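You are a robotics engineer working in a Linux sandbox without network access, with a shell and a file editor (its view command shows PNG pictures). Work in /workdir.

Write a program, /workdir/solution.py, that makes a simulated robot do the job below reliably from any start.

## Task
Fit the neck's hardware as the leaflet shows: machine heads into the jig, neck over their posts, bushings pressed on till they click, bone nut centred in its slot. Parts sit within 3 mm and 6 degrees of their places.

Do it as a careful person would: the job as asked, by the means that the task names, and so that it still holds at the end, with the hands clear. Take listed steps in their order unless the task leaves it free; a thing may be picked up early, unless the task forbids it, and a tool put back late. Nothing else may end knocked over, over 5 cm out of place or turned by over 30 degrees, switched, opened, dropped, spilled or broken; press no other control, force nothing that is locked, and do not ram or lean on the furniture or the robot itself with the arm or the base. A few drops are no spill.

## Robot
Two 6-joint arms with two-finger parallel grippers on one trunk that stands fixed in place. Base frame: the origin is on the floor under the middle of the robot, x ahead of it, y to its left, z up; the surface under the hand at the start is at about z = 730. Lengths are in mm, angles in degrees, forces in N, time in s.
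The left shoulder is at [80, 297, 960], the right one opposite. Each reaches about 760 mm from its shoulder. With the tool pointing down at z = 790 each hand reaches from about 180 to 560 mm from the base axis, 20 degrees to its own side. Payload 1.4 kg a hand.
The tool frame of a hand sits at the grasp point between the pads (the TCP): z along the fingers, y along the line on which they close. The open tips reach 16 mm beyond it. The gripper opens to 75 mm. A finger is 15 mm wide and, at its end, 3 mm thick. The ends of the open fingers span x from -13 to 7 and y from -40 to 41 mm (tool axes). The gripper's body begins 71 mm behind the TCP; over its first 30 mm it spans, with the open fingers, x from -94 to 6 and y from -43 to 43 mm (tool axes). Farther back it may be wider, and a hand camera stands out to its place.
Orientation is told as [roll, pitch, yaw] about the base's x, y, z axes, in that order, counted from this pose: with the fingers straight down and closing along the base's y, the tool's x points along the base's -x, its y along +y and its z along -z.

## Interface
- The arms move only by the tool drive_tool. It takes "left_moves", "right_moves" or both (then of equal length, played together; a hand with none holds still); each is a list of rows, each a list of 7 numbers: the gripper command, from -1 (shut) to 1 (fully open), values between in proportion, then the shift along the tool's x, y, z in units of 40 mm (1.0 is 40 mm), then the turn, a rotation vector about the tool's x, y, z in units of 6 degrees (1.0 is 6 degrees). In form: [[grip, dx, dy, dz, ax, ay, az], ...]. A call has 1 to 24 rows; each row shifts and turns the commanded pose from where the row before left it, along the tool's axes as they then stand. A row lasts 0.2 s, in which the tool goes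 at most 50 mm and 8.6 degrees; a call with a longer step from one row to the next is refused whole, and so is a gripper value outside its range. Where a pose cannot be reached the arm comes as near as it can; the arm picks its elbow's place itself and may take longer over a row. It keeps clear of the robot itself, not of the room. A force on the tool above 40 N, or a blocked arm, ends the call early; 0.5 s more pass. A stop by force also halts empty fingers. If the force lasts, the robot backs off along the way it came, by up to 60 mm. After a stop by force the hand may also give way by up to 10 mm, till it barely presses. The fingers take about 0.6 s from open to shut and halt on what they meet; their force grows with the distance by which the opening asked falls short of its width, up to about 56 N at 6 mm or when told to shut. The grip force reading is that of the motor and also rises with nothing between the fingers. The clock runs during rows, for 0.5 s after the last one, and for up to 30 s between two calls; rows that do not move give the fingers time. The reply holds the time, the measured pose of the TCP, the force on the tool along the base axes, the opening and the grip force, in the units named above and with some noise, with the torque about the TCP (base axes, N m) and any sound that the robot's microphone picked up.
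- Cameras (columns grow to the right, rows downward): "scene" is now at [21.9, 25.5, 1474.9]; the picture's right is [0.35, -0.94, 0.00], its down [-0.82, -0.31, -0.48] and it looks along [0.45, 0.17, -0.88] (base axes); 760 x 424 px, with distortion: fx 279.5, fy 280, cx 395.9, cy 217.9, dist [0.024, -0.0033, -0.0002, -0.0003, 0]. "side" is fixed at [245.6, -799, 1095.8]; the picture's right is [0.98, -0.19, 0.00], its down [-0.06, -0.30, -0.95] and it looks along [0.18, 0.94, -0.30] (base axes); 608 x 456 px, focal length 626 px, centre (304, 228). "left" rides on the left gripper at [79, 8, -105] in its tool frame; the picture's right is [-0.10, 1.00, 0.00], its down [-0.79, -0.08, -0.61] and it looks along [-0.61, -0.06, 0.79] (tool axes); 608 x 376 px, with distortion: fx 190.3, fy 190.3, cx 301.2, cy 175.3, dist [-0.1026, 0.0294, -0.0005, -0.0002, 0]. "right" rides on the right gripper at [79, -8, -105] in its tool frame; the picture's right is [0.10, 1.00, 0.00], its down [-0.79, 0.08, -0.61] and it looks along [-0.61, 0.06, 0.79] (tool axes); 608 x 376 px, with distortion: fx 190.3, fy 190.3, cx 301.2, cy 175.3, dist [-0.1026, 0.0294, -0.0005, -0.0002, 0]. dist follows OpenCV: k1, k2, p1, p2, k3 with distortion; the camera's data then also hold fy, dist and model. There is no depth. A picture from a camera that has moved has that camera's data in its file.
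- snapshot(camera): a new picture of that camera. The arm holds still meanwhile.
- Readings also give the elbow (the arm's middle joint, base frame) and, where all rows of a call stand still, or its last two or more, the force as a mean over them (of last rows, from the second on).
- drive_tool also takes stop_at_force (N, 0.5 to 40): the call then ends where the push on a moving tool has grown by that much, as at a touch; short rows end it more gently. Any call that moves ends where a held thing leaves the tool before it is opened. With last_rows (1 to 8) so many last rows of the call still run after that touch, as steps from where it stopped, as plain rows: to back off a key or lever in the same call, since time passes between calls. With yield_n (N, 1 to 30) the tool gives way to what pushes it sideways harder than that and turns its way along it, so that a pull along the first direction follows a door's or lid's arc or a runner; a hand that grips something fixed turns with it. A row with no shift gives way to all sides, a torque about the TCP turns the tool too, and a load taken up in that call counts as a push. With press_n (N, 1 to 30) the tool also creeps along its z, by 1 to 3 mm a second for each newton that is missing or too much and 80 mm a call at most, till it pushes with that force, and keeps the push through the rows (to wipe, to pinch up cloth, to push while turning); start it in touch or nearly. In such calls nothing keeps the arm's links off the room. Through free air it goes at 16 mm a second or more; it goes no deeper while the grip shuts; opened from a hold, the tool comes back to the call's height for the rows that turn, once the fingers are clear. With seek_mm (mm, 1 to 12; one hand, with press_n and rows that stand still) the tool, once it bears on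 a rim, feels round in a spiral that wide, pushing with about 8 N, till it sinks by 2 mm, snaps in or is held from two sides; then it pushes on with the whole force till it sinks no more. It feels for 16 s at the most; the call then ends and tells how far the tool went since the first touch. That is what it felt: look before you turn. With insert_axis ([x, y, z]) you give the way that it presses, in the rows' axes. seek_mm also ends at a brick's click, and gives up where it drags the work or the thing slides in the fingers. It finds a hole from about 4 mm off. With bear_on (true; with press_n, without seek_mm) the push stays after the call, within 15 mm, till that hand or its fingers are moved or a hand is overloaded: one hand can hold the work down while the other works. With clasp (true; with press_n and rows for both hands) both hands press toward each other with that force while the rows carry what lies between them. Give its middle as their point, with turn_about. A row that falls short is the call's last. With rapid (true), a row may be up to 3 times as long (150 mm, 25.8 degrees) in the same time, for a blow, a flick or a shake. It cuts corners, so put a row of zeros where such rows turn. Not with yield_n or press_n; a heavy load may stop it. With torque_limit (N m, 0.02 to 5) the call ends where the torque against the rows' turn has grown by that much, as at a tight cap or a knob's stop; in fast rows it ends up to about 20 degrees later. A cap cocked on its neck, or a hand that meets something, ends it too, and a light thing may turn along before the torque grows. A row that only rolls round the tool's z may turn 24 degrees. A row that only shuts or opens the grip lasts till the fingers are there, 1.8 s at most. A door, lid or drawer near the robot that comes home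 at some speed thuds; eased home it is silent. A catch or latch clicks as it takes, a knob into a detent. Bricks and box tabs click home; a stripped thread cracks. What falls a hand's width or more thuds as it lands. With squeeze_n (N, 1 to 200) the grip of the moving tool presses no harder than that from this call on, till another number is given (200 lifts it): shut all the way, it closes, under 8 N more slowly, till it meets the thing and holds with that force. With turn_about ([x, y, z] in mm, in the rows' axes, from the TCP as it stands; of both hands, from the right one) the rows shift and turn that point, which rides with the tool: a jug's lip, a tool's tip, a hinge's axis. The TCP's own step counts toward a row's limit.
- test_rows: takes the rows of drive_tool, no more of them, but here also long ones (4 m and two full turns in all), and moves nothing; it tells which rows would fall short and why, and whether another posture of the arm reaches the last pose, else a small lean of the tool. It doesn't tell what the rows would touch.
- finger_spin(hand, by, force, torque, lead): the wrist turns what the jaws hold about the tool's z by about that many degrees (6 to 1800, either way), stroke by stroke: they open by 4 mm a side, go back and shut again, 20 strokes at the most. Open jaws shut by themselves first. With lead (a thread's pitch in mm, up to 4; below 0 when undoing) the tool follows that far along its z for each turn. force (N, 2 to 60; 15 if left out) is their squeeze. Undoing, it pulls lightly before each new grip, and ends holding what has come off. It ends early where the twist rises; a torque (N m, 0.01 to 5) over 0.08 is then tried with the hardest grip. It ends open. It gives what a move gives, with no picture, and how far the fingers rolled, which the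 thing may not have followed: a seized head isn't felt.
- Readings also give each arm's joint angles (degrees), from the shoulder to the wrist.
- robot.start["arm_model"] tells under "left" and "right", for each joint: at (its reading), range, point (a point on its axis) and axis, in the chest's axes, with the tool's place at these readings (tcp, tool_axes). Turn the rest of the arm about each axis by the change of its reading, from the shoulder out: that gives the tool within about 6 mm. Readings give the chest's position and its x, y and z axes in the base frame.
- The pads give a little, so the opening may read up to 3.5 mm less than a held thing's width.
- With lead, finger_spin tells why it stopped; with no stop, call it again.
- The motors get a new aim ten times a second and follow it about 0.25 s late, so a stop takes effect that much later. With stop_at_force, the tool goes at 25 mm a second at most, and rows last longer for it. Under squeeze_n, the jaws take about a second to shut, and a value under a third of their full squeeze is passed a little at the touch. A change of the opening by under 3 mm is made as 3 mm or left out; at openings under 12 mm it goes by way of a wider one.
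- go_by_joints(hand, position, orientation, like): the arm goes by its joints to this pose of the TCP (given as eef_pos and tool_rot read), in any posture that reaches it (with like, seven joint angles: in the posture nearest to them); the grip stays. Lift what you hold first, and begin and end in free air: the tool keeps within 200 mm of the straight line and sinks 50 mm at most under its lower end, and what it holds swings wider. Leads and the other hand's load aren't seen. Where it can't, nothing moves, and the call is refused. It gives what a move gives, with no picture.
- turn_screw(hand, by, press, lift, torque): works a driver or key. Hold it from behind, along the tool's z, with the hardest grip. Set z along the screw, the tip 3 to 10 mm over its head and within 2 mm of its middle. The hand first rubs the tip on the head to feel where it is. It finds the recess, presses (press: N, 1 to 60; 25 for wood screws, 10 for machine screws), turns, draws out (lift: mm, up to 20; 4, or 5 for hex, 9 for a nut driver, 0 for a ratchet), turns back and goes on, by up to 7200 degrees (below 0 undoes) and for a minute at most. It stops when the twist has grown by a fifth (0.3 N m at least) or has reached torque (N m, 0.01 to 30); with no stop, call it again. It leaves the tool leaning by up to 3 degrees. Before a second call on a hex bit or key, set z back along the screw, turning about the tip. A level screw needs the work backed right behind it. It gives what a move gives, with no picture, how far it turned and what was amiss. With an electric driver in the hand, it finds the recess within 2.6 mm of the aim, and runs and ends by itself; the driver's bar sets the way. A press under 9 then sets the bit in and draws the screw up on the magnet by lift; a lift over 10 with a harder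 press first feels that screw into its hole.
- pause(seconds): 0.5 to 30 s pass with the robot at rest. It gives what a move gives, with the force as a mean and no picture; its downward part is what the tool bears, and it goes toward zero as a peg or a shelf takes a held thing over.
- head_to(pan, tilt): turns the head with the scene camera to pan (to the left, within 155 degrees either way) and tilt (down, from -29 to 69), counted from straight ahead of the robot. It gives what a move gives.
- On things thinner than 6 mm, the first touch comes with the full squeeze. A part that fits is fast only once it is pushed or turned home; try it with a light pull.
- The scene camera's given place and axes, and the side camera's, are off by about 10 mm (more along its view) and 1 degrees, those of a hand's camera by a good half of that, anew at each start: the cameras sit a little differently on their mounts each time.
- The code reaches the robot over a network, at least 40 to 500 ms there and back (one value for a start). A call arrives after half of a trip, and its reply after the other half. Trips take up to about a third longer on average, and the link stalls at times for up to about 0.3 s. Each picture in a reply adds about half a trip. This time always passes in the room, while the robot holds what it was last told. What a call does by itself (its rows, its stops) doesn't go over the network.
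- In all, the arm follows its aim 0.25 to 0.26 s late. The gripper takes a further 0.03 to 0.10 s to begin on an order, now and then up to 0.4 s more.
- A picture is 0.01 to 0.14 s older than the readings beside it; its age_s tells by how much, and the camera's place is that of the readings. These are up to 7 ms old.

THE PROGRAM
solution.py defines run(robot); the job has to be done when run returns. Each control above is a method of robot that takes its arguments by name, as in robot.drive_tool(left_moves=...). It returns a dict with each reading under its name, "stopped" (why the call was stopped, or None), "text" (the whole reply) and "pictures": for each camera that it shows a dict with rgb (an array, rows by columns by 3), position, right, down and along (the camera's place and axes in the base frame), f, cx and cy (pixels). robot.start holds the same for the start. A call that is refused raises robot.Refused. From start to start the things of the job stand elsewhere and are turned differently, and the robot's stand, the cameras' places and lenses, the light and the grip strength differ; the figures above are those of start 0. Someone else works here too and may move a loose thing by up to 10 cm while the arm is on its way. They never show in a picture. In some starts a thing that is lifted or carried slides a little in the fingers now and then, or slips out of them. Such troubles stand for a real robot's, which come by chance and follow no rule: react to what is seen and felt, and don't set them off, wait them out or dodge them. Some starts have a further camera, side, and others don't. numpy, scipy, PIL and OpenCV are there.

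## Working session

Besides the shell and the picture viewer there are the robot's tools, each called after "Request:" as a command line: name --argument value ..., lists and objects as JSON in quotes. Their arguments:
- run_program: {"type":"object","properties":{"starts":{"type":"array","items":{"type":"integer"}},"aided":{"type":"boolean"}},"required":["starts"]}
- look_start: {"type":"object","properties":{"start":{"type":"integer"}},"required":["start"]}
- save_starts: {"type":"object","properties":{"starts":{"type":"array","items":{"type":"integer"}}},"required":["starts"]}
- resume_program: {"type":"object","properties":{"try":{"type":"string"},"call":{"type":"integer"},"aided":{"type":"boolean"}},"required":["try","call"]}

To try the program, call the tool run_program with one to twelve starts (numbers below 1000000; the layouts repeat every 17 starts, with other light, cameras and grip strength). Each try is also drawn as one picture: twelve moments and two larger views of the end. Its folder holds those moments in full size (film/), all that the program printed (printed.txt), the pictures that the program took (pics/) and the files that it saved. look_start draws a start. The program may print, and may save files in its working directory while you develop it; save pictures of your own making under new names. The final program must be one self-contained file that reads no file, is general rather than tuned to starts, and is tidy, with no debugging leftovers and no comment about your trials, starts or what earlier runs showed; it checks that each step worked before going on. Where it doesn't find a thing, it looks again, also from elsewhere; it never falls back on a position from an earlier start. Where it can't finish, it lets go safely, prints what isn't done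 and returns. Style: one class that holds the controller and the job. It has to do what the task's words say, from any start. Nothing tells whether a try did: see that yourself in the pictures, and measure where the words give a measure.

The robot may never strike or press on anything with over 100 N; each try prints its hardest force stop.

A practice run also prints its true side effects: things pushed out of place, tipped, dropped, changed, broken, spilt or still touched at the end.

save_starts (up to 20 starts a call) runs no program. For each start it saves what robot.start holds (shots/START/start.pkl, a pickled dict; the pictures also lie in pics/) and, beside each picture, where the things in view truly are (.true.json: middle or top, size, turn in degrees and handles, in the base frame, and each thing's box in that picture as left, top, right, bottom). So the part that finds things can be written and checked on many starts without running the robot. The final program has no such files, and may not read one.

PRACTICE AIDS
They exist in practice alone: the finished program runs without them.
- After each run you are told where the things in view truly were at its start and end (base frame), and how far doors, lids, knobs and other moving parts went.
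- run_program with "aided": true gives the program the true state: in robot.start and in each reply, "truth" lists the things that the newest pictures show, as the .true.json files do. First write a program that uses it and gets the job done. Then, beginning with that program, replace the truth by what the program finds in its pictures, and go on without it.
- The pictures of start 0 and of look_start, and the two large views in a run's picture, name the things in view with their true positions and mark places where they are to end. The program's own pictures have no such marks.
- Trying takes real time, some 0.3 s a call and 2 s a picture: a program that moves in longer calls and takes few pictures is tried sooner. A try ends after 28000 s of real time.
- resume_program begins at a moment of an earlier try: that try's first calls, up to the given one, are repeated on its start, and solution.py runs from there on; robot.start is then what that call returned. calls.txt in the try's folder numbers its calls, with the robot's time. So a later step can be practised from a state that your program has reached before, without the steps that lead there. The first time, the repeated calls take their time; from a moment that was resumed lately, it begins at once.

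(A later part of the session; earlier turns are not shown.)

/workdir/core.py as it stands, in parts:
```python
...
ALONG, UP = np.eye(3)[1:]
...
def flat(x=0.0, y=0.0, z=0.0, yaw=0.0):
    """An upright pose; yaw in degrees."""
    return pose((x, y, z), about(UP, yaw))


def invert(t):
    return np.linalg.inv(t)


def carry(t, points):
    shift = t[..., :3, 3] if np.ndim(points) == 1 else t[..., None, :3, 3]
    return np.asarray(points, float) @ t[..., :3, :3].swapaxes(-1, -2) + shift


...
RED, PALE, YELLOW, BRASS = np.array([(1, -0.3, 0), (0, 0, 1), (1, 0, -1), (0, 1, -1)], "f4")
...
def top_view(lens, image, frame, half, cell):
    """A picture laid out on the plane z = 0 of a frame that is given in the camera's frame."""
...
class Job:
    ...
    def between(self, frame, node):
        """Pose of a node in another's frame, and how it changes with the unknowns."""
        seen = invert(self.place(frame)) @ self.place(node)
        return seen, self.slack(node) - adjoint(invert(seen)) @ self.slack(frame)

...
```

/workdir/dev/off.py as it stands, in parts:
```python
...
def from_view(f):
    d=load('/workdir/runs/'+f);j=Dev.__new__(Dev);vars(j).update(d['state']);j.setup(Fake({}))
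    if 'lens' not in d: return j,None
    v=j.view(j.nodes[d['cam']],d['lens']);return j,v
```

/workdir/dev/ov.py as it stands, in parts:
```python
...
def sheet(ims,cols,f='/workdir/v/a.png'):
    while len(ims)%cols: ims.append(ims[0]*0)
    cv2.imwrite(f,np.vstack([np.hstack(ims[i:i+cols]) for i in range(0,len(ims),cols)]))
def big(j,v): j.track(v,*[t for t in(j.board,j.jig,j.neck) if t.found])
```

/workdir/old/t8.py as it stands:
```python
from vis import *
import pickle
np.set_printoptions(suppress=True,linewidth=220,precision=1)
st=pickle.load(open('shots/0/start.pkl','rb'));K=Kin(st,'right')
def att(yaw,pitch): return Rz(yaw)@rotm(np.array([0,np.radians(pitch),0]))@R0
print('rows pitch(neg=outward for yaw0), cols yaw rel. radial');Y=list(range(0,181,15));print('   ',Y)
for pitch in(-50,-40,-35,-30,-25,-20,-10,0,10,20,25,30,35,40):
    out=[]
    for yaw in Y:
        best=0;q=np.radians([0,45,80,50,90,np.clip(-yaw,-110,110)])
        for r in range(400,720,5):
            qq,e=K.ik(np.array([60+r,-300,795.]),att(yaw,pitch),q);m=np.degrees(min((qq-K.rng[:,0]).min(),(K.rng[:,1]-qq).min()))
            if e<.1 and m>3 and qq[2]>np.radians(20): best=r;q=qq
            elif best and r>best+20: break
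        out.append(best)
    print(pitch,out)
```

```bash
cd /workdir && cat src/h_job.py
```

```text
    # ---- carrying parts

    def other(self, hand):
        return self.hands[hand is self.hands[0]]

    def make_way(self, hand):
        if self.other(hand) is not self.watcher:
            self.park(self.other(hand))

    def see(self, hand, part, base=None):
        """Looks for a part with a hand's camera, and with the other's if that one watches."""
        view = self.look(hand)
        if self.watcher:
            self.look(self.watcher)
        if base is not None and base.name == HEAD.name:
            self.track(view, base, play=0.5)
        if part is self.neck or part is self.jig:
            return True
        if part.parent is hand and part.kind is not HEAD:   # the fingers hide too much to doubt the grip
            if part.kind is BUSHING:
                self.track(view, part, play=3.0)
            return True
        return self.track(view, part) or self.track(view, part, play=9.0)

    def expect(self, hand, part):
        if not (self.see(hand, part) or part.faint):
            part.found = False
            raise RuntimeError("a %s is not where it was" % part.name)

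    def holds(self, hand, part):
        return part.kind.width[0] < self.opening(hand) < part.kind.width[1]

    def watch_held(self, hand, part, shift, base=None):
        self.loosen(part, shift)
        if not (self.holds(hand, part) and self.see(hand, part, base)):
            raise RuntimeError("a %s is not in the fingers as it should be" % part.name)

    def reach_for(self, hand, thing, grip, pad, opening, depth):
        """Brings the open fingers round a thing, looking again on the way."""
        self.make_way(hand)
        hand.grip = opening / 37.5 - 1
        self.travel(hand, flat(z=55) @ self.place(thing) @ grip)
        self.expect(hand, thing)
        if thing.name == HEAD.name and thing.kind is not HEAD_ANYHOW:
            self.find_lean(hand, thing)
        allowance = 0.0
        for _ in range(4):
            self.move(hand, self.over(hand, self.place(thing) @ grip, 18), step=12.0)
            self.expect(hand, thing)
            goal = self.place(thing) @ grip
            if self.solve(hand, goal)[1] > 1:
                break
            self.trim(hand, goal, pad, 0.7)
            for _ in range(2):
                self.lower(hand, flat(z=allowance) @ goal, pad)
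                too_low = gap(goal, self.place(hand))[2]
                if too_low > -depth:
                    break
            if abs(too_low) < depth:
                return
            allowance += np.clip(0.6 * too_low, -1, 2)
        raise RuntimeError("the fingers do not get round a %s" % thing.name)

    def pick(self, hand, part, grip):
        sort = part.kind
        self.reach_for(hand, part, grip, sort.pad, part.opening, sort.depth)
        base, part.seat, part.faint = part.parent, None, False
        self.attach(part, hand)
        hand.lead[LOAD] += sort.weight
        hand.lead_cover[LOAD, LOAD] += (0.1 * sort.weight) ** 2
        self.set_fingers(hand, 0)
        if not self.holds(hand, part):
            part.found = False
            self.release(hand, part, base)
            raise RuntimeError("the fingers did not close on a %s" % part.name)
        if part is not self.neck:
            self.square_up(part)
        self.loosen(part, 0.6)
        self.rise(hand, 20)
        self.watch_held(hand, part, 0.2)

    def release(self, hand, part, base):
        self.attach(part, base)
        hand.lead[LOAD] -= part.kind.weight
        self.set_fingers(hand, part.opening)
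        self.rise(hand, 25)

    def lay(self, hand, part, spot):
        """Puts a held part down at a place on the board."""
        def goal(height):
            return self.place(self.board) @ flat(z=height) @ spot @ invert(part.local)

        self.travel(hand, goal(25))
        self.loosen(part, 0.3)
        self.see(hand, part)
        if part is not self.neck and len(self.taken_spots) < 3 and not self.is_bare(self.view(hand.camera), part, spot):
            self.taken_spots.append((part.form, spot))
            raise RuntimeError("something lies where a %s was to be put down" % part.name)
        self.move(hand, self.over(hand, goal(0), 8), step=8.0)
        self.lower(hand, goal(-1), part.local[:3, 3], 3.0, False)
        self.release(hand, part, self.board)
        self.suppose(part, self.board, flat(*(part.local - spot)[:2, 3]) @ spot, spread(0.2, 0.1))
        self.loosen(part, 1.5)

    def put(self, hand, part, base, seat):
        """Lowers a held part into a seat, trying a little aside where it does not go in, and lets go."""
        sort = part.kind

        def goal(height, aside=(0, 0)):
            shift = flat(yaw=yaw_of(self.pinch(part))) @ flat(*aside)
            return self.place(base) @ seat @ flat(*shift[:2, 3], height) @ invert(part.local)

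        self.travel(hand, goal(sort.entry + 25))
        self.watch_held(hand, part, 0.3, base)
        for aside in (ASIDES[:6, ::-1] * 0.6 if part is self.nut else ASIDES) * sort.aim:
            q, miss = self.solve(hand, goal(sort.entry))
            if miss > 1 or q[2] < WORKING_ELBOW:
                break
            self.move(hand, self.over(hand, goal(sort.entry, aside), 7), step=6.0)
            for _ in range(3):
                self.watch_held(hand, part, 0.1, base)
                if self.trim(hand, goal(sort.entry, aside), part.local[:3, 3], sort.aim) < sort.recheck:
                    break
            self.lower(hand, goal(sort.entry - 3, aside), part.local[:3, 3], sort.entry - 3 + sort.overrun, False)
            self.loosen(self.jig, 0.3)
            x, y, z = (invert(seat) @ self.between(base, part)[0])[:3, 3]
            if z < sort.home and np.hypot(x, y) < 4 and self.holds(hand, part):
                return self.release(hand, part, base)
            self.rise(hand, 15)
            self.loosen(part, 0.5)
        raise RuntimeError("a %s does not go into its place" % part.name)

    def sits(self, part, seat):
        off = np.abs(untwist(invert(seat) @ part.local))
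        return (off < spread(2.2, 1.0 if part is self.neck else 5.0)).all()

    def nut_is_centred(self, hand):
        """Finds by its ends where the nut stands along its slot."""
        def tried(x):
            self.suppose(self.nut, self.neck, flat(x) @ NUT_SEAT, SEATED[NUT.name])
            return self.match(view, [self.nut])

        if abs(self.nut.local[1, 3] - NUT_SLOT[1]) > 2.5:
            return False
        view, self.nut.form = self.look(hand), NUT_IN_SLOT
        result = tried(max(range(-8, 9, 2), key=lambda x: tried(x).share[0]))
        self.nut.form, self.nut.found = NUT.forms[0], result.share[0] > 0.6
        if self.nut.found:
            self.learn(*result.lesson)
        return self.nut.found and abs(self.nut.local[0, 3]) < NUT_PLAY

    def carry_on(self, part, base, seat, keep_clear=None):
        """One carry of a part toward a seat. Tells whether the part sits there now."""
        hand, grip, frame, local = self.plan(part, base, seat, keep_clear)
        if part is self.neck:
            self.watcher = self.other(hand)
        self.pick(hand, part, grip)
        if frame is self.board:
            self.lay(hand, part, local)
            return False
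        self.put(hand, part, base, local)
        if part.kind is not BUSHING:
            self.doubt(part, spread(0.7, 0.2 if part is self.neck else 1.5))
            self.expect(hand, part)
            if not (self.nut_is_centred(hand) if part is self.nut else self.sits(part, seat)):
                return False
        part.seat = seat
        self.suppose(part, base, local, SEATED[part.name])
        return True

    # ---- mishaps

    def set_down(self, hand, part, tipped=np.eye(4)):
        """Gets rid of a held part: the neck goes back where it lay, another onto the free felt, tipped if asked."""
        spots = np.array([self.neck_rest] if part is self.neck else
                         [spot @ flat(yaw=yaw) @ tipped for spot, fits in self.free_spots(part, [], tipped)
                          for yaw in YAWS[fits]])
        goals = self.place(self.board) @ spots @ invert(part.local)
        ways = np.linalg.norm(gap(goals, self.place(hand)) / spread(300, 120), axis=1)
        index = next((i for i, in cheapest(self.effort(hand, goals) + ways, len(goals))
                      if not self.clashes(part, goals[i:i + 1])[0] and self.in_reach(hand, goals[i])), None)
        if index is not None:
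            return self.lay(hand, part, spots[index])
        spot = pose(spots[ways.argmin(), :3, 3], self.between(self.board, part)[0][:3, :3])
        self.lay(hand, part, flat(z=spot[2, 3] - carry(spot, part.form.corners)[:, 2].min()) @ spot)
        part.found = False

    def first_to_move(self, part):
        """A fallen part itself or, if even narrowed fingers had no room, a standing one that hems it in."""
        for other in self.parts if part.opening < part.kind.opening else ():
            if (other.seat is None and other is not self.neck and not other.kind.tip
                    and distance(other.form, carry(self.between(other, part)[0], part.form.points)).min() < 10):
                return other
        return part

    def stand_up(self, part):
        """Tips a fallen part toward upright by tilting the hand, or first takes it to where there is room for that."""
        poses = self.place(part) @ part.kind.tipping
        hand, goal = self.easiest(self.hands, poses, np.where(self.clashes(part, poses), np.inf, 0))
        if hand is None:
            self.carry_on(self.first_to_move(part), self.board, flat(), keep_clear=[(part.form, part.local)])
        else:
            grip = invert(self.place(part)) @ goal
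            tipped = pose(axes=about(grip[:3, 1], -part.kind.tip * np.sign(grip[2, 0])))
            self.pick(hand, part, grip)
            self.set_down(hand, part, flat(z=-carry(tipped, part.form.corners)[:, 2].min()) @ tipped)
        part.found = False

    def empty_hands(self):
        self.watcher = None
        for part in self.parts:
            hand = part.parent
            if hand.errors is not None and self.opening(hand) > part.kind.width[0]:
                self.set_down(hand, part)
            elif hand.errors is not None:
                part.found = False
                self.release(hand, part, self.board)

    def persist(self, step):
        """Repeats a step till it tells that it is done. Clears up after mishaps and finds what they lost."""
        trouble = "it does not stay in its place"
        for _ in range(TRIES):
            try:
                self.empty_hands()
                self.find_lost()
                toppled = [part for part in self.parts if part.kind.tip]
                if toppled:
                    self.stand_up(toppled[0])
                elif step():
                    return
            except RuntimeError as error:
                trouble = error
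        raise RuntimeError(trouble)

    # ---- the job

    def survey(self):
        for hand in self.hands:
            self.calibrate_camera(hand, self.view(hand.camera, self.robot.start["pictures"][hand.name]))
        for hand in self.hands:
            self.take_aim(hand)
        self.persist(lambda: True)

    def draw_jig_near(self):
        """Pulls the jig by a pocket as far as its far pockets need to come into reach."""
        far = carry(self.place(self.jig), [(POST_ROW, y, 0) for y in (-POST_PITCH, 0, POST_PITCH)])
        reach = np.min([np.linalg.norm((far - hand.pivots[0])[:, :2], axis=1) for hand in self.hands], 0).max()
        way = min(reach - EASY_REACH, MOST_PULL + (self.jig.local - self.jig_rest)[0, 3])
        if way < 12:
            return True
        swept = [(self.jig.form, self.jig.local @ flat(x=-share * way)) for share in (0.5, 1.0, 1.2)]
        for head in self.heads:
            if heights(swept, carry(self.between(self.board, head)[0], head.form.corners))[0].max() > 0:
                seat = next(seat for form, seat in HEAD_SEATS if form is head.form)
                return self.carry_on(head, self.jig, seat, keep_clear=swept)
        hand, goal = self.easiest(self.hands, self.place(self.jig) @ JIG_GRIPS, 0.0)
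        if hand is None:
            raise RuntimeError("the jig is out of reach")
        self.reach_for(hand, self.jig, invert(self.place(self.jig)) @ goal, FINGER_CORNER, POST_PITCH, 2.0)
        self.set_fingers(hand, 0)
        start, pull = self.place(hand), 0.0
        try:
            while self.opening(hand) > 20 and pull < way + 50 and gap(start, self.place(hand))[0] < way - 4:
                pull += way - gap(start, self.place(hand))[0]
                self.follow(hand, self.line(hand, hand.q, flat(-pull, 0, -2) @ start, 6.0), False)
        finally:
            moved = gap(self.place(hand), start)
            self.jig.local = flat(*moved[:2]) @ self.jig.local @ flat(yaw=moved[0] / 530 / DEG)
            self.doubt(self.jig, LYING * [3, 3, 0, 0, 0, 1.5])
            self.command(hand, [self.lead(hand, hand.q)] * 2)
            self.set_fingers(hand, POST_PITCH)
            self.rise(hand, 40)
        self.look(hand)
        return False

    def fit_head(self):
        """One step toward filling the jig's next empty pocket. Tells whether a head sits in it."""
        loose = [head for head in self.heads if head.seat is None]
        form, seat = next((form, seat) for form, seat in HEAD_SEATS
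                          if all(head.seat is not seat for head in self.heads))
        fitting = [head for head in loose if head.form is form]
        if not fitting:
            for head in loose:
                head.found = False
            raise RuntimeError("the machine heads are not three of each hand")

        def order(head):
            seen = self.between(self.jig, head)[0]
            return abs(seen[0, 3]) > 50, abs(wrap(yaw_of(seen) - yaw_of(seat)))   # first any that lies on the jig

        return self.carry_on(min(fitting, key=order), self.jig, seat)

    def fit_heads(self):
        while any(head.seat is None for head in self.heads):
            self.persist(self.fit_head)

    def fit_neck(self):
        """Checks the heads from above with the right hand, which stays to watch the neck go over their posts."""
        view = self.look_down_at(carry(self.between(self.board, self.jig)[0], (-20, -30, 40)), self.hands[1:], 130.0)
        if view is not None and abs(self.between(self.jig, self.neck)[0][0, 3]) > 80:
            for head in self.heads:
                head.found = self.track(view, head)
                if not (head.found and self.sits(head, head.seat)):
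                    head.seat = None
        if any(head.seat is None for head in self.heads):
            self.fit_heads()
            return False
        return self.carry_on(self.neck, self.jig, NECK_SEAT)

    def press(self, bushing):
        """Presses a bushing's flange with the corners of both fingers, one on each side of the post."""
        def goal(axes):
            return holding(carry(self.place(bushing), (0, 0, 10)), FINGER_CORNER, axes)

        hand, first = self.easiest(self.hands, goal(LEVEL_GRIPS), np.where(TILTS > 5, (TILTS - 12) / 12, np.inf) ** 2)
        if hand is None:
            raise RuntimeError("a bushing is out of reach")
        axes = first[:3, :3]
        self.make_way(hand)
        hand.grip = PRESS_OPENING / 37.5 - 1
        self.travel(hand, flat(z=35) @ first)
        seen = self.match(self.look(hand), [bushing])
        if bushing.presses and seen.length[0] > 6 and seen.share[0] < 0.4:
            bushing.seat, bushing.found, bushing.presses = None, False, 0
            raise RuntimeError("a bushing is not on its post")
        self.move(hand, self.over(hand, goal(axes), 16), step=12.0)
        self.look(hand)
        self.trim(hand, goal(axes), FINGER_CORNER, 0.6)
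        self.lower(hand, goal(axes), FINGER_CORNER, 3.0, False)
        if gap(self.place(hand), goal(axes))[2] < 7.5:
            self.push(hand, FINGER_CORNER, min(FIRST_PRESS + 3 * bushing.presses, HARDEST_PRESS))
        bushing.presses += 1
        self.loosen(self.jig, 0.5)
        self.rise(hand, 22)

    def fit_bushing(self, head):
        """One step toward a pressed bushing on a head's post. Tells whether it has clicked."""
        bushing = next((part for part in self.bushings if part.parent is head and part.seat is not None), None)
        if bushing is None:
            bushing = min((part for part in self.bushings if part.seat is None),
                          key=lambda part: np.linalg.norm(self.between(head, part)[0][:3, 3]))
            self.click_heard = False
            if not self.carry_on(bushing, head, BUSHING_SEAT):
                return False
        if not (self.click_heard or bushing.clicked):
            self.press(bushing)
        bushing.clicked |= self.click_heard
        return bushing.clicked

    def work(self):
        if self.jig_rest is None:
            self.survey()
        if all(head.seat is None for head in self.heads):
            self.persist(self.draw_jig_near)
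        self.fit_heads()
        if self.neck.seat is None:
            self.persist(self.fit_neck)
            for head in self.heads:
                self.doubt(head, SEATED[HEAD.name])
        for head in sorted(self.heads, key=lambda head: -head.local[0, 3]):
            self.persist(lambda: self.fit_bushing(head))
        if self.nut.seat is None:
            self.persist(lambda: self.carry_on(self.nut, self.neck, NUT_SEAT))

    def finish(self):
        """Lets go of everything, takes the hands away, and prints what is not done."""
        for step in (self.empty_hands, self.empty_hands, *(lambda hand=hand: self.park(hand) for hand in self.hands)):
            try:
                step()
            except (RuntimeError, self.robot.Refused) as trouble:
                print("While clearing away:", trouble)
        for part in self.parts:
            if part.seat is None or part.kind is BUSHING and not part.clicked:
                print("Not done: a %s is not fitted." % part.name)


def run(robot):
    job = Job(robot)
    try:
        job.work()
    except (RuntimeError, LookupError, robot.Refused) as trouble:
        print("Giving up:", trouble)
    job.finish()
```

```bash
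cd /workdir && cat dev/ov.py dev/drop.py dev/r3.py && sed -n '/^def brass_spots/,/^def /p' src/c_image.py && cat /tmp/t4.py | head -60
```

```text
exec(open('/workdir/dev/off.py').read())
def truth_at(j,key,xy):
    T=min([t for t in j.truth if key in t['name']],key=lambda t:np.linalg.norm(t['centre'][:2]-np.array(xy)))
    return T,carry(invert(flat(*j.bc,739)),T['centre'])
def crop(j,v,part,r,size=(60,48),k=6,text=''):
    p=carry(j.between(v.camera,part)[0],part.form.points.mean(0));u=project(v.lens,p)
    im=cv2.resize(cv2.getRectSubPix(np.ascontiguousarray(v.lens['rgb'][...,::-1]),size,tuple(map(float,u))),None,fx=k,fy=k,interpolation=cv2.INTER_CUBIC)
    if r is not None and r.lesson is not None:
        for q,h in zip(r.pixels,r.hits):
            w=(q-u+(np.array(size)-1)/2+.5)*k;cv2.circle(im,(int(w[0]),int(w[1])),2,(0,0,255) if h>.5 else (255,0,0),-1)
    cv2.putText(im,text,(3,12),0,.45,(0,255,255));return im
def sheet(ims,cols,f='/workdir/v/a.png'):
    while len(ims)%cols: ims.append(ims[0]*0)
    cv2.imwrite(f,np.vstack([np.hstack(ims[i:i+cols]) for i in range(0,len(ims),cols)]))
def big(j,v): j.track(v,*[t for t in(j.board,j.jig,j.neck) if t.found])
MAXSEARCH=30
MAXTROUBLE=24
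MAXREAL=1300
DROP={'machine head':0.25,'bushing':0.4,'nut':0}
class Dev(Dev):
    drop=None
    def travel(s,hand,goal):
        held=[p for p in s.parts if p.parent is hand and p is not s.neck]
        rng=np.random.RandomState(int(s.reply['time_s']*10)+s.calls)
        if held and rng.rand()<DROP[held[0].name] and not getattr(held[0],'dropped',0) and not getattr(s,'clearing',0): s.drop=held[0],rng.rand()
        super().travel(hand,goal)
    def empty_hands(s):
        s.clearing=1
        try: super().empty_hands()
        finally: s.clearing=0
    def command(s,hand,path,rapid=False):
        if not s.drop: return super().command(hand,path,rapid)
        (part,u),s.drop=s.drop,None
        rows=[];aims=[]
        for goal in s.nominal_tool(hand,np.clip(path,*hand.limits.T))[0]:
            r=s.rows_to(hand,goal,hand.aim);rows+=r;hand.aim=goal
        k=int(min(4+u*(len(rows)-10),21));rows=rows[:k+2]
        for r in rows[k:]: r[0]=(s.opening(hand)+14)/37.5-1
        s.take(s.robot.drive_tool(**{hand.name+'_moves':rows}));s.set_fingers(hand,0);s.take_aim(hand)
        part.dropped=1;s.fell=part
        P('DROPPED',nm(part),'row',k,desc(s.between(s.board,part)[0]))
        raise RuntimeError('dropped')
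    def look_down_at(s,*a,**k):
        v=super().look_down_at(*a,**k)
        if getattr(s,'fell',None) is not None and v is not None:
            p,s.fell=s.fell,None;s.stations=0
            P('LANDED',nm(p),'view',v.n,s.versus(p))
        s.stations=getattr(s,'stations',-99)+1
        if s.stations>9 and any(not p.found for p in s.parts): raise KeyError('not found in 9 stations')
        return v
    def search(s,parts,near=None):
        s.stations=0 if near is not None else -99;super().search(parts,near)
def script(j):
    j.work();j.finish();P('FINISHED')
CAND={354.6:'054_start141/im/c168.pkl',133.1:'054_start142/im/c50.pkl',78.6:'054_start143/im/c39.pkl',125.4:'054_start145/im/c60.pkl',761.5:'054_start146/im/c369.pkl',868.1:'054_start148/im/c417.pkl',427.0:'054_start149/im/c236.pkl',190.1:'054_start150/im/c90.pkl'}
MAXSEARCH=14
MAXTROUBLE=8
MAXREAL=300
_run=run
def run(robot):
    global RESUME
    RESUME=CAND[min(CAND,key=lambda t:abs(t-robot.start['time_s']))];_run(robot)
def script(j):
    j.troubles=j.searches=0
    for p in j.parts: p.opening=p.kind.opening
    j.persist(lambda:True);P('RECOVERED')
    odd=[p for p in j.heads+j.bushings if p.seat is None and getattr(p,'dropped',0)]
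    if j.neck.seat is None: j.persist(j.fit_head)
    else:
        head=[h for h in sorted(j.heads,key=lambda h:-h.local[0,3]) if not any(b.parent is h and b.clicked for b in j.bushings)][0]
        j.persist(lambda:j.fit_bushing(head))
    P('FINISHED')
def brass_spots(view, frame, reach):
    """Points in the plane z = 0 of a frame at which brass spots of a bushing's size show, the nearest first."""
    top = top_view(view.lens, view.image @ BRASS / (view.image.sum(2) + 20), frame, (reach + 25,) * 2, 1.0)
    spots, ground = (cv2.morphologyEx(top, cv2.MORPH_OPEN, cv2.getStructuringElement(cv2.MORPH_ELLIPSE, (size, size)))
                     for size in (7, 23))
    stats, middles = cv2.connectedComponentsWithStats((spots - ground > 0.06).astype("u1"))[2:]
    middles = middles[(stats[:, 4] > 100) & (stats[:, 2:4].max(1) < 28)] - reach - 25
    return sorted((np.r_[middle, 0] for middle in middles if np.hypot(*middle) < reach), key=np.linalg.norm)


def outline_fits(view, frame, shapes):
exec(open('/workdir/dev/ov.py').read())
P=lambda *a:None
ims=[]
for s,ns,c in ((145,range(17,24),(426,-50,747)),(150,range(26,33),(488,-118,746)),(143,range(10,16),(516,259,757)),(142,range(10,12),(432,-32,752))):
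  for n in ns:
    try: j,v=from_view('054_start%d/im/%03d.pkl'%(s,n))
    except Exception as e: print(s,n,'none');continue
    if v.camera.parent is None: continue
    h=j.between(j.board,v.camera.parent)[0];big(j,v);st=carry(h,(0,0,120))*[1,1,0]
    print(s,n,st.round(),'true',carry(invert(flat(*j.bc,739)),np.array(c,float)).round(),*map(desc,j.blots(v,st,110)))
for s,ns,c in ((146,range(98,104),(558,-40,785)),(148,range(100,105),(516,-17,785)),(149,range(65,70),(556,-71,784))):
  for n in ns:
    try: j,v=from_view('054_start%d/im/%03d.pkl'%(s,n))
    except Exception as e: print(s,n,'none');continue
    if v.camera.parent is None: continue
    h=j.between(j.board,v.camera.parent)[0];big(j,v);st=carry(h,(0,0,120))*[1,1,0]
    b=[p for p in j.bushings if not p.found]
    if not b: print(s,n,'all found');continue
    r=j.find_brass(v,b[0],st,110)
    print(s,n,st.round(),'true',carry(invert(flat(*j.bc,739)),np.array(c,float)).round(),r,desc(b[0].local))
```

```bash
cd /workdir && sed -n 95,290p src/d_state.py | head -0; sed -n '/def scene/,$p' src/d_state.py; sed -n 1,75p src/f_find.py; ls runs | tail -22
```

```text
    def scene(self, camera):
        solid = [(thing.form, thing) for thing in self.things]
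        solid += [(gripper_shape(self.opening(hand), 1.0), hand) for hand in self.hands]
        back = invert(self.place(camera))
        return [(form, back @ self.place(node)) for form, node in solid]

    def match(self, view, nodes, edges=None):
        """Lays the edges of some things on a picture. Tells for each the share of edges found."""
        start, senses = zip(*(self.between(view.camera, node) for node in nodes))
        sense, count = np.vstack(senses), 6 * len(nodes)
        sizes = [min(np.abs(node.form.corners).max(), 300) if node.form else 40 for node in nodes]
        floor = np.concatenate([spread(0.1, 0.1 / size / DEG) for size in sizes])
        prior = sense @ self.cover @ sense.T + np.diag(floor ** 2)
        # Each thing has one more unknown: how far its bright faces bleed into dark ones.
        stiff = np.eye(count + len(nodes)) / 0.2 ** 2
        stiff[:count, :count] = np.linalg.inv(prior)
        found = np.zeros(len(stiff))
        others = [] if edges else [item for item, thing in zip(self.scene(view.camera), self.things + self.hands)
                                   if all(thing is not node for node in nodes)]

        def gather(shown=None):
            places = [place @ twist(found[6 * i:6 * i + 6]) for i, place in enumerate(start)]
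            if shown is None:
                scene = others + [(node.form, place) for node, place in zip(nodes, places)]
                shown = [edges(place) if edges else showing_edges(view.lens, node.form, place, scene)
                         for node, place in zip(nodes, places)]
            parts = [edge_motion(view.lens, place, *part[:2]) for place, part in zip(places, shown)]
            owner = np.repeat(np.arange(len(nodes)), [len(part[0]) for part in parts])
            pixels, normals, lengths, own = (np.concatenate(column) for column in zip(*parts))
            motion = (own[:, :, None] * np.eye(len(nodes))[owner][:, None, :, None]).reshape(len(own), 2, count)
            return shown, owner, pixels, normals, lengths, motion, np.vstack([part[2] for part in shown])

        shown, owner, pixels, normals, lengths, motion, steps = gather()
        result = SimpleNamespace(share=np.zeros(len(nodes)), length=np.zeros(len(nodes)), lesson=None)
        if len(owner) < 8:
            return result
        values, vectors = np.linalg.eigh(prior)
        root = vectors * np.sqrt(np.maximum(values, 0))
        if np.percentile(np.linalg.norm(motion @ root, axis=(1, 2)), 80) > 2.0:
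            found[:count] = root @ best_shift(view.image, pixels, normals, steps, motion @ root)
            shown = None
        for reach, afresh in ((4, False), (3, False), (2.5, True), (2, False), (2, False)):
            shown, owner, pixels, normals, lengths, motion, steps = gather(None if afresh else shown)
            if len(owner) < 8:
                return result
            offsets, clear = edge_offsets(view.image, pixels, normals, steps, reach)
            bleed = -np.clip(steps.mean(1) / 120, -1, 1)[:, None] * np.eye(len(nodes))[owner]
            rows = np.c_[np.einsum("ni,nik->nk", normals, motion), bleed]
            offsets += rows[:, :count] @ found[:count]
            pixels_per_mm = np.sqrt((motion[:, :, 0::6] ** 2 + motion[:, :, 1::6] ** 2).sum((1, 2)))
            trust = np.minimum(lengths, 5) / 5 / (0.5 ** 2 + (0.3 * pixels_per_mm) ** 2)
            for _ in range(3):
                weights = trust * clear / (1 + ((offsets - rows @ found) / (0.28 * reach)) ** 2)
                weight = rows.T @ (rows * weights[:, None])
                found = np.linalg.solve(stiff + weight, rows.T @ (weights * offsets))
        hits = clear * (np.abs(offsets - rows @ found) < 1.0)
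        lengths = lengths * np.minimum(np.linalg.norm(steps, axis=1) / 150, 1)
        result.length = np.bincount(owner, lengths, len(nodes))
        result.share = np.bincount(owner, hits * lengths, len(nodes)) / (result.length + 1e-6)
        weight = weight[:count, :count] - weight[:count, count:] @ np.linalg.solve(
            (weight + stiff)[count:, count:], weight[count:, :count])
        result.lesson = sense, prior, found[:count], weight
        return result

    def track(self, view, *things, play=4.0):
        """Finds things where they are expected, else within some play. Tells whether they are there or hidden."""
        result = self.match(view, things)
        weak = [thing for thing, share, length in zip(things, result.share, result.length)
                if share < 0.6 and length > 20 and thing is not self.board]
        if weak:
            cover = self.cover.copy()
            for thing in weak:
                self.loosen(thing, play)
            second = self.match(view, things)
            gain = second.share * second.length / np.maximum(second.length, result.length + 1e-6) - result.share
            if gain.sum() > 0.25:
                result = second
            else:
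                self.cover = cover
        view.missed = [thing for thing, share, length in zip(things, result.share, result.length)
                       if share < 0.25 and length > 250]
        shown = result.share @ result.length > max(0.4 * result.length.sum(), 12)
        if shown:
            self.learn(*result.lesson)
        return shown or result.length.sum() < 20

    def look(self, hand):
        """Takes a picture with a hand's camera, and finds the big things in it."""
        view = self.view(hand.camera)
        self.track(view, *[thing for thing in (self.board, self.jig, self.neck) if thing.found])
        for thing in view.missed:
            if thing is not self.board and self.neck.seat is None:
                thing.found = False
                raise RuntimeError("the %s is not where it was" % thing.name)
        return view

    def calibrate_camera(self, hand, view):
        """Finds how a camera sits on its hand from the outline of the fingers."""
        opening = self.opening(hand)
        result = self.match(view, [hand], lambda place: finger_edges(view.lens, place, opening))
        if result.share[0] > 0.5:
            self.learn(*result.lesson)


    # ---- finding things

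    def find_lost(self):
        """Finds every thing whose place is not known: at first all of them, later what has moved."""
        if not (self.neck.found and self.jig.found):
            self.overview()
        small = [part for part in self.parts if part is not self.neck]
        if self.jig_rest is None:
            self.search(small)
            self.neck_rest, self.jig_rest = self.neck.local, self.jig.local
            self.stands = [(stand_shape(part.name), part.local) for part in self.parts if part.kind is not HEAD]
        while self.taken_spots:   # a part from near by has strayed there
            spot = self.taken_spots.pop()[1]
            for part in small:
                if part.found and part.seat is None and np.linalg.norm((part.local - spot)[:2, 3]) < 160:
                    view = self.look_down_at(part.local[:3, 3])
                    part.found = view is None or self.track(view, part)
        for part in small:
            if not part.found:
                sort, last = part.kind, self.between(self.board, part)[0][:3, 3]
                self.search([part], last)
                part.opening = part.kind.opening
                part.faint = part.kind is sort and np.linalg.norm(part.local[:3, 3] - last) < 3   # it never moved

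    def overview(self):
        """Finds the board, the neck and the jig with the head's camera."""
        for hand in self.hands:
            self.park(hand)
        sought = [thing for thing in (self.board, self.neck, self.jig) if not thing.found]
        for direction in (None, (15, 58), (-15, 58), (0, 45), (40, 50), (-40, 50)):
            if direction:
                self.take(self.robot.head_to(pan=direction[0], tilt=direction[1]))
            view = self.view(self.head_camera)
            self.suppose(self.head_camera, None, camera_pose(view.lens), spread((10, 10, 15), 1.0))
            if self.find_big_things(view):
                return
            for thing in sought:
                thing.found = False
        raise RuntimeError("the board, the jig or the neck is not to be seen")

    def find_big_things(self, view):
        first = not self.board.found
        if first:
            level = flat(450, 0, TABLE_HEIGHT + BOARD_THICKNESS)
            felt = felt_in(view, invert(self.place(view.camera)) @ level)
            if felt is None:
                return False
            self.suppose(self.board, None, level @ felt, spread((5, 5, 3), (0.05, 0.05, 0.5)))
            self.board.found = True
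        else:
            self.track(view, self.board)
        for thing, height, top in ((self.neck, NECK_BLOCKS, 19), (self.jig, 0, 12)):
            if not (thing.found or self.find_long_thing(view, thing, height, top, first)):
                return False
        self.track(view, self.neck, self.jig)
        if first:
            for thing in (self.neck, self.jig):
                self.attach(thing, None)
            self.doubt(self.board, LYING * [10, 10, 0, 0, 0, 1.5])
            for thing in (self.neck, self.jig):
                self.attach(thing, self.board)
            self.track(view, self.board)
        return (self.match(view, [self.board, self.jig, self.neck]).share > (0.75, 0.75, 0.55)).all()

    def find_long_thing(self, view, thing, height, top, as_laid_out):
        """Tries the likeliest few places on the board for the neck or the jig, and takes the one that fits best."""
        def tried(place):
            self.suppose(thing, self.board, flat(z=height) @ place, np.zeros(6))
            self.doubt(thing, spread((4, 6, 0.3), (0.03, 0.03, 1)), flat(y=250))
            if thing is self.neck and not as_laid_out:   # it may have come off its blocks
                self.doubt(thing, spread((0, 0, 8), (2, 3, 0)), flat(y=250))
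            result = self.match(view, [thing])
            return result.share[0] * result.length[0] ** 0.4

        frame = self.between(view.camera, self.board)[0] @ flat(z=height + top)
058_start142
059_start141
060_start151
060_start152
060_start153
060_start154
060_start155
060_start156
060_start157
060_start158
060_start159
060_start160
060_start161
060_start162
061_start163
061_start164
061_start165
061_start166
061_start167
061_start168
061_start169
061_start170
```

```bash
cd /workdir && cat dev/off.py; cat > /tmp/u1.py <<'E'
exec(open('/workdir/dev/ov.py').read())
ims=[]
for n in range(87,92):
    j,v=from_view('061_start164/im/%03d.pkl'%n)
    if v.camera.parent is None: continue
    big(j,v);h=j.between(j.board,v.camera.parent)[0];st=carry(h,(0,0,120))*[1,1,0]
    eye=j.between(j.board,v.camera)[0];level=flat(*st+6*UP);reach=110
    top = top_view(v.lens, v.image @ BRASS / (v.image.sum(2) + 20), invert(eye)@level, (reach + 25,) * 2, 1.0)
    spots, ground = (cv2.morphologyEx(top, cv2.MORPH_OPEN, cv2.getStructuringElement(cv2.MORPH_ELLIPSE, (size, size))) for size in (7, 23))
    stats, middles = cv2.connectedComponentsWithStats((spots - ground > 0.06).astype("u1"))[2:]
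    print(n,st.round(),[((m-reach-25+st[:2]).round().tolist(),s[2:].tolist()) for m,s in zip(middles,stats)][1:])
    rgb=top_view(v.lens,v.image,invert(eye)@level,(reach+25,)*2,1.0)
    ims+=[np.clip(rgb[...,::-1],0,255).astype('u1'),np.clip(np.dstack([top*600+100]*3),0,255).astype('u1'),np.clip(np.dstack([(spots-ground)*1500]*3),0,255).astype('u1')]
sheet(ims[:9],3)
E
python /tmp/u1.py; grep -n -E "DROPPED|LANDED|TROUBLE|trouble" runs/061_start164/printed.txt | tail -12
```

```text
import sys,pickle,json,glob,os
os.makedirs('/tmp/off',exist_ok=True)
sys.path.insert(0,'/workdir');import mk;src=mk.source(True)
os.chdir('/tmp/off');exec(src)
class Fake:
    class Refused(Exception): pass
    def __init__(s,start): s.start=start
def from_start(k):
    st=pickle.load(open(f'/workdir/shots/{k}/start.pkl','rb'));j=Dev(Fake(st));j.truth=json.load(open(f'/workdir/shots/{k}/pics/000_scene.true.json'))['things'];return j
def from_view(f):
    d=load('/workdir/runs/'+f);j=Dev.__new__(Dev);vars(j).update(d['state']);j.setup(Fake({}))
    if 'lens' not in d: return j,None
    v=j.view(j.nodes[d['cam']],d['lens']);return j,v
87 [ -61. -330.    0.] [([-56.0, -336.0], [10, 10, 58])]
88 [ -27. -322.    0.] [([-54.0, -338.0], [7, 7, 33])]
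89 [-110. -392.   -0.] [([-56.0, -336.0], [10, 10, 65])]
90 [-108. -259.    0.] [([-53.0, -338.0], [7, 7, 33])]
91 [  72. -391.   -0.] [([54.0, -260.0], [11, 7, 63])]
```

View /workdir/v/a.png

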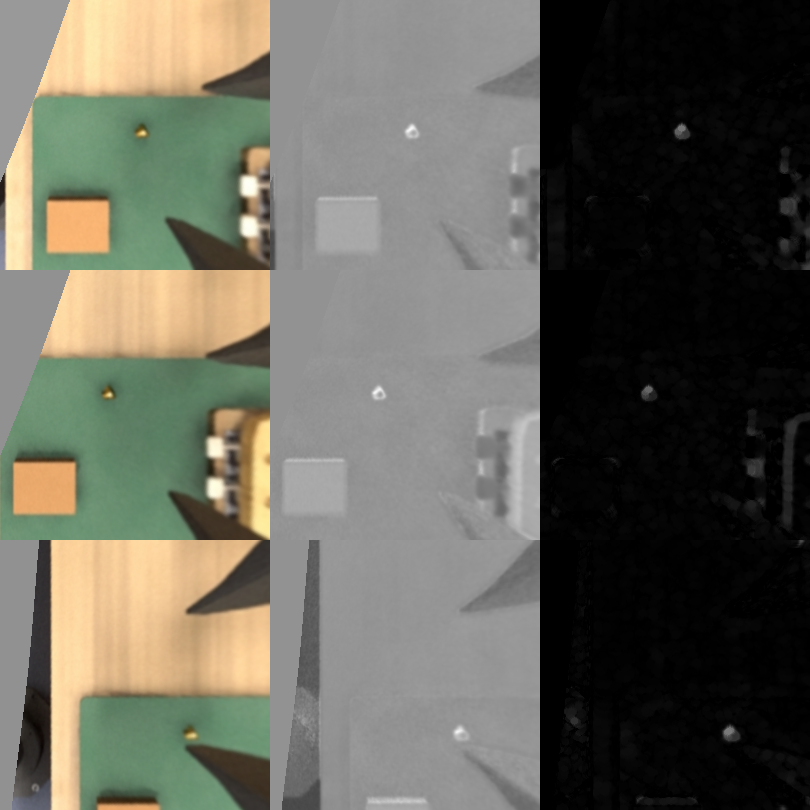

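```bash
cd /workdir && cat /tmp/t8.py; cat dev/blot2.py; grep -n "BRASS" src/*.py; tail -30 runs/061_start164/printed.txt | cut -c1-200
```

```text
exec(open('/workdir/dev/ov.py').read())
P=lambda *a:None
def stats(j,v,point,reach=110):
    eye,level=j.between(j.board,v.camera)[0],flat(*point+6*UP);frame=invert(eye)@level
    top=top_view(v.lens,v.image@BRASS/(v.image.sum(2)+20),frame,(reach+25,)*2,1.0)
    rgb=top_view(v.lens,v.image,frame,(reach+25,)*2,1.0)
    spots,ground=(cv2.morphologyEx(top,cv2.MORPH_OPEN,cv2.getStructuringElement(cv2.MORPH_ELLIPSE,(s,s))) for s in (7,23))
    n,lab,st,mid=cv2.connectedComponentsWithStats((spots-ground>0.06).astype('u1'))
    known=j.on_board(p for p in j.bushings if p.found)+j.stands;out=[]
    for i in range(1,n):
        m=mid[i]-reach-25
        if st[i,4]>50 and st[i,2:4].max()<28 and np.hypot(*m)<reach:
            rays,foot=carry(level,np.r_[m,0][None])-eye[:3,3],eye[:3,3]-6*UP
            if np.isinf(cast(known+[(f,eye@p) for f,p in j.scene(v.camera)[-2:]],eye[:3,3],rays)[0]):
                d,mat=cast(j.on_board(t for t in j.things),foot,rays);k=lab==i
                p=foot+rays[0]*d[0];c=rgb[k].mean(0)
                out.append('%s %s area %d con %.3f lvl %.3f rgb %s (r-g)/(g-b) %.2f'%(p.round(),MATERIALS[mat[0]],st[i,4],(spots-ground)[k].mean(),spots[k].mean(),c.round(),(c[0]-c[1])/(c[1]-c[2])))
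    return out
print('TRUE')
for f in ['054_start146/im/098','054_start148/im/100','054_start148/im/101','054_start149/im/065','054_start149/im/067','048_start125/im/104','048_start125/im/105','054_start147/im/086']:
    j,v=from_view(f+'.pkl');big(j,v);h=j.between(j.board,v.camera.parent)[0];st=carry(h,(0,0,h[2,3]))*[1,1,0]
    for o in stats(j,v,st): print(f,o)
print('FALSE')
for run in sorted(glob.glob('/workdir/runs/053_*'))[int(sys.argv[1])::2]:
    F=sorted(glob.glob(run+'/im/[0-9]*.pkl'))
    for f in F[60::2]:
        j,v=from_view(f[14:])
        if j.neck.seat is None or v.camera.parent is None or any(p.parent in j.hands for p in j.parts) or not all(p.found for p in j.parts): continue
        h=j.between(j.board,v.camera.parent)[0]
        if h[2,3]<70: continue
        big(j,v);st=carry(h,(0,0,h[2,3]))*[1,1,0]
        for o in stats(j,v,st): print(f[18:-4],o)
exec(open('/workdir/dev/ov.py').read())
P=lambda *a:None
ims=[];cnt=0;ims2=[]
for run in sorted(glob.glob('/workdir/runs/053_*'))[int(sys.argv[1])::2]:
    F=sorted(glob.glob(run+'/im/[0-9]*.pkl'))
    if len(F)<100: continue
    for f in F[8::3]:
        j,v=from_view(f[14:])
        if v.camera.parent is None or any(p.parent in j.hands for p in j.parts) or not all(p.found for p in j.parts): continue
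        h=j.between(j.board,v.camera.parent)[0]
        if h[2,3]<75: continue
        big(j,v);b=j.new_part(BUSHING);cnt+=1;st=carry(h,(0,0,h[2,3]))*[1,1,0]
        for bl in j.blots(v,st,110):
            b.local=bl;ims.append(crop(j,v,b,None,(80,64),3,'H'+f[18:-4].replace('/im','')))
        if j.find_brass(v,b,st,110): ims.append(crop(j,v,b,None,(80,64),3,'B'+f[18:-4].replace('/im','')+' %.0f'%b.local[2,3]))
print(cnt,len(ims))
if ims: sheet(ims[:24],6,'/workdir/v/b%s.png'%sys.argv[1])
src/c_image.py:3:RED, PALE, YELLOW, BRASS = np.array([(1, -0.3, 0), (0, 0, 1), (1, 0, -1), (0, 1, -1)], "f4")
src/c_image.py:169:    top = top_view(view.lens, view.image @ BRASS / (view.image.sum(2) + 20), frame, (reach + 25,) * 2, 1.0)
gave up 'not found in 9 stations'
```

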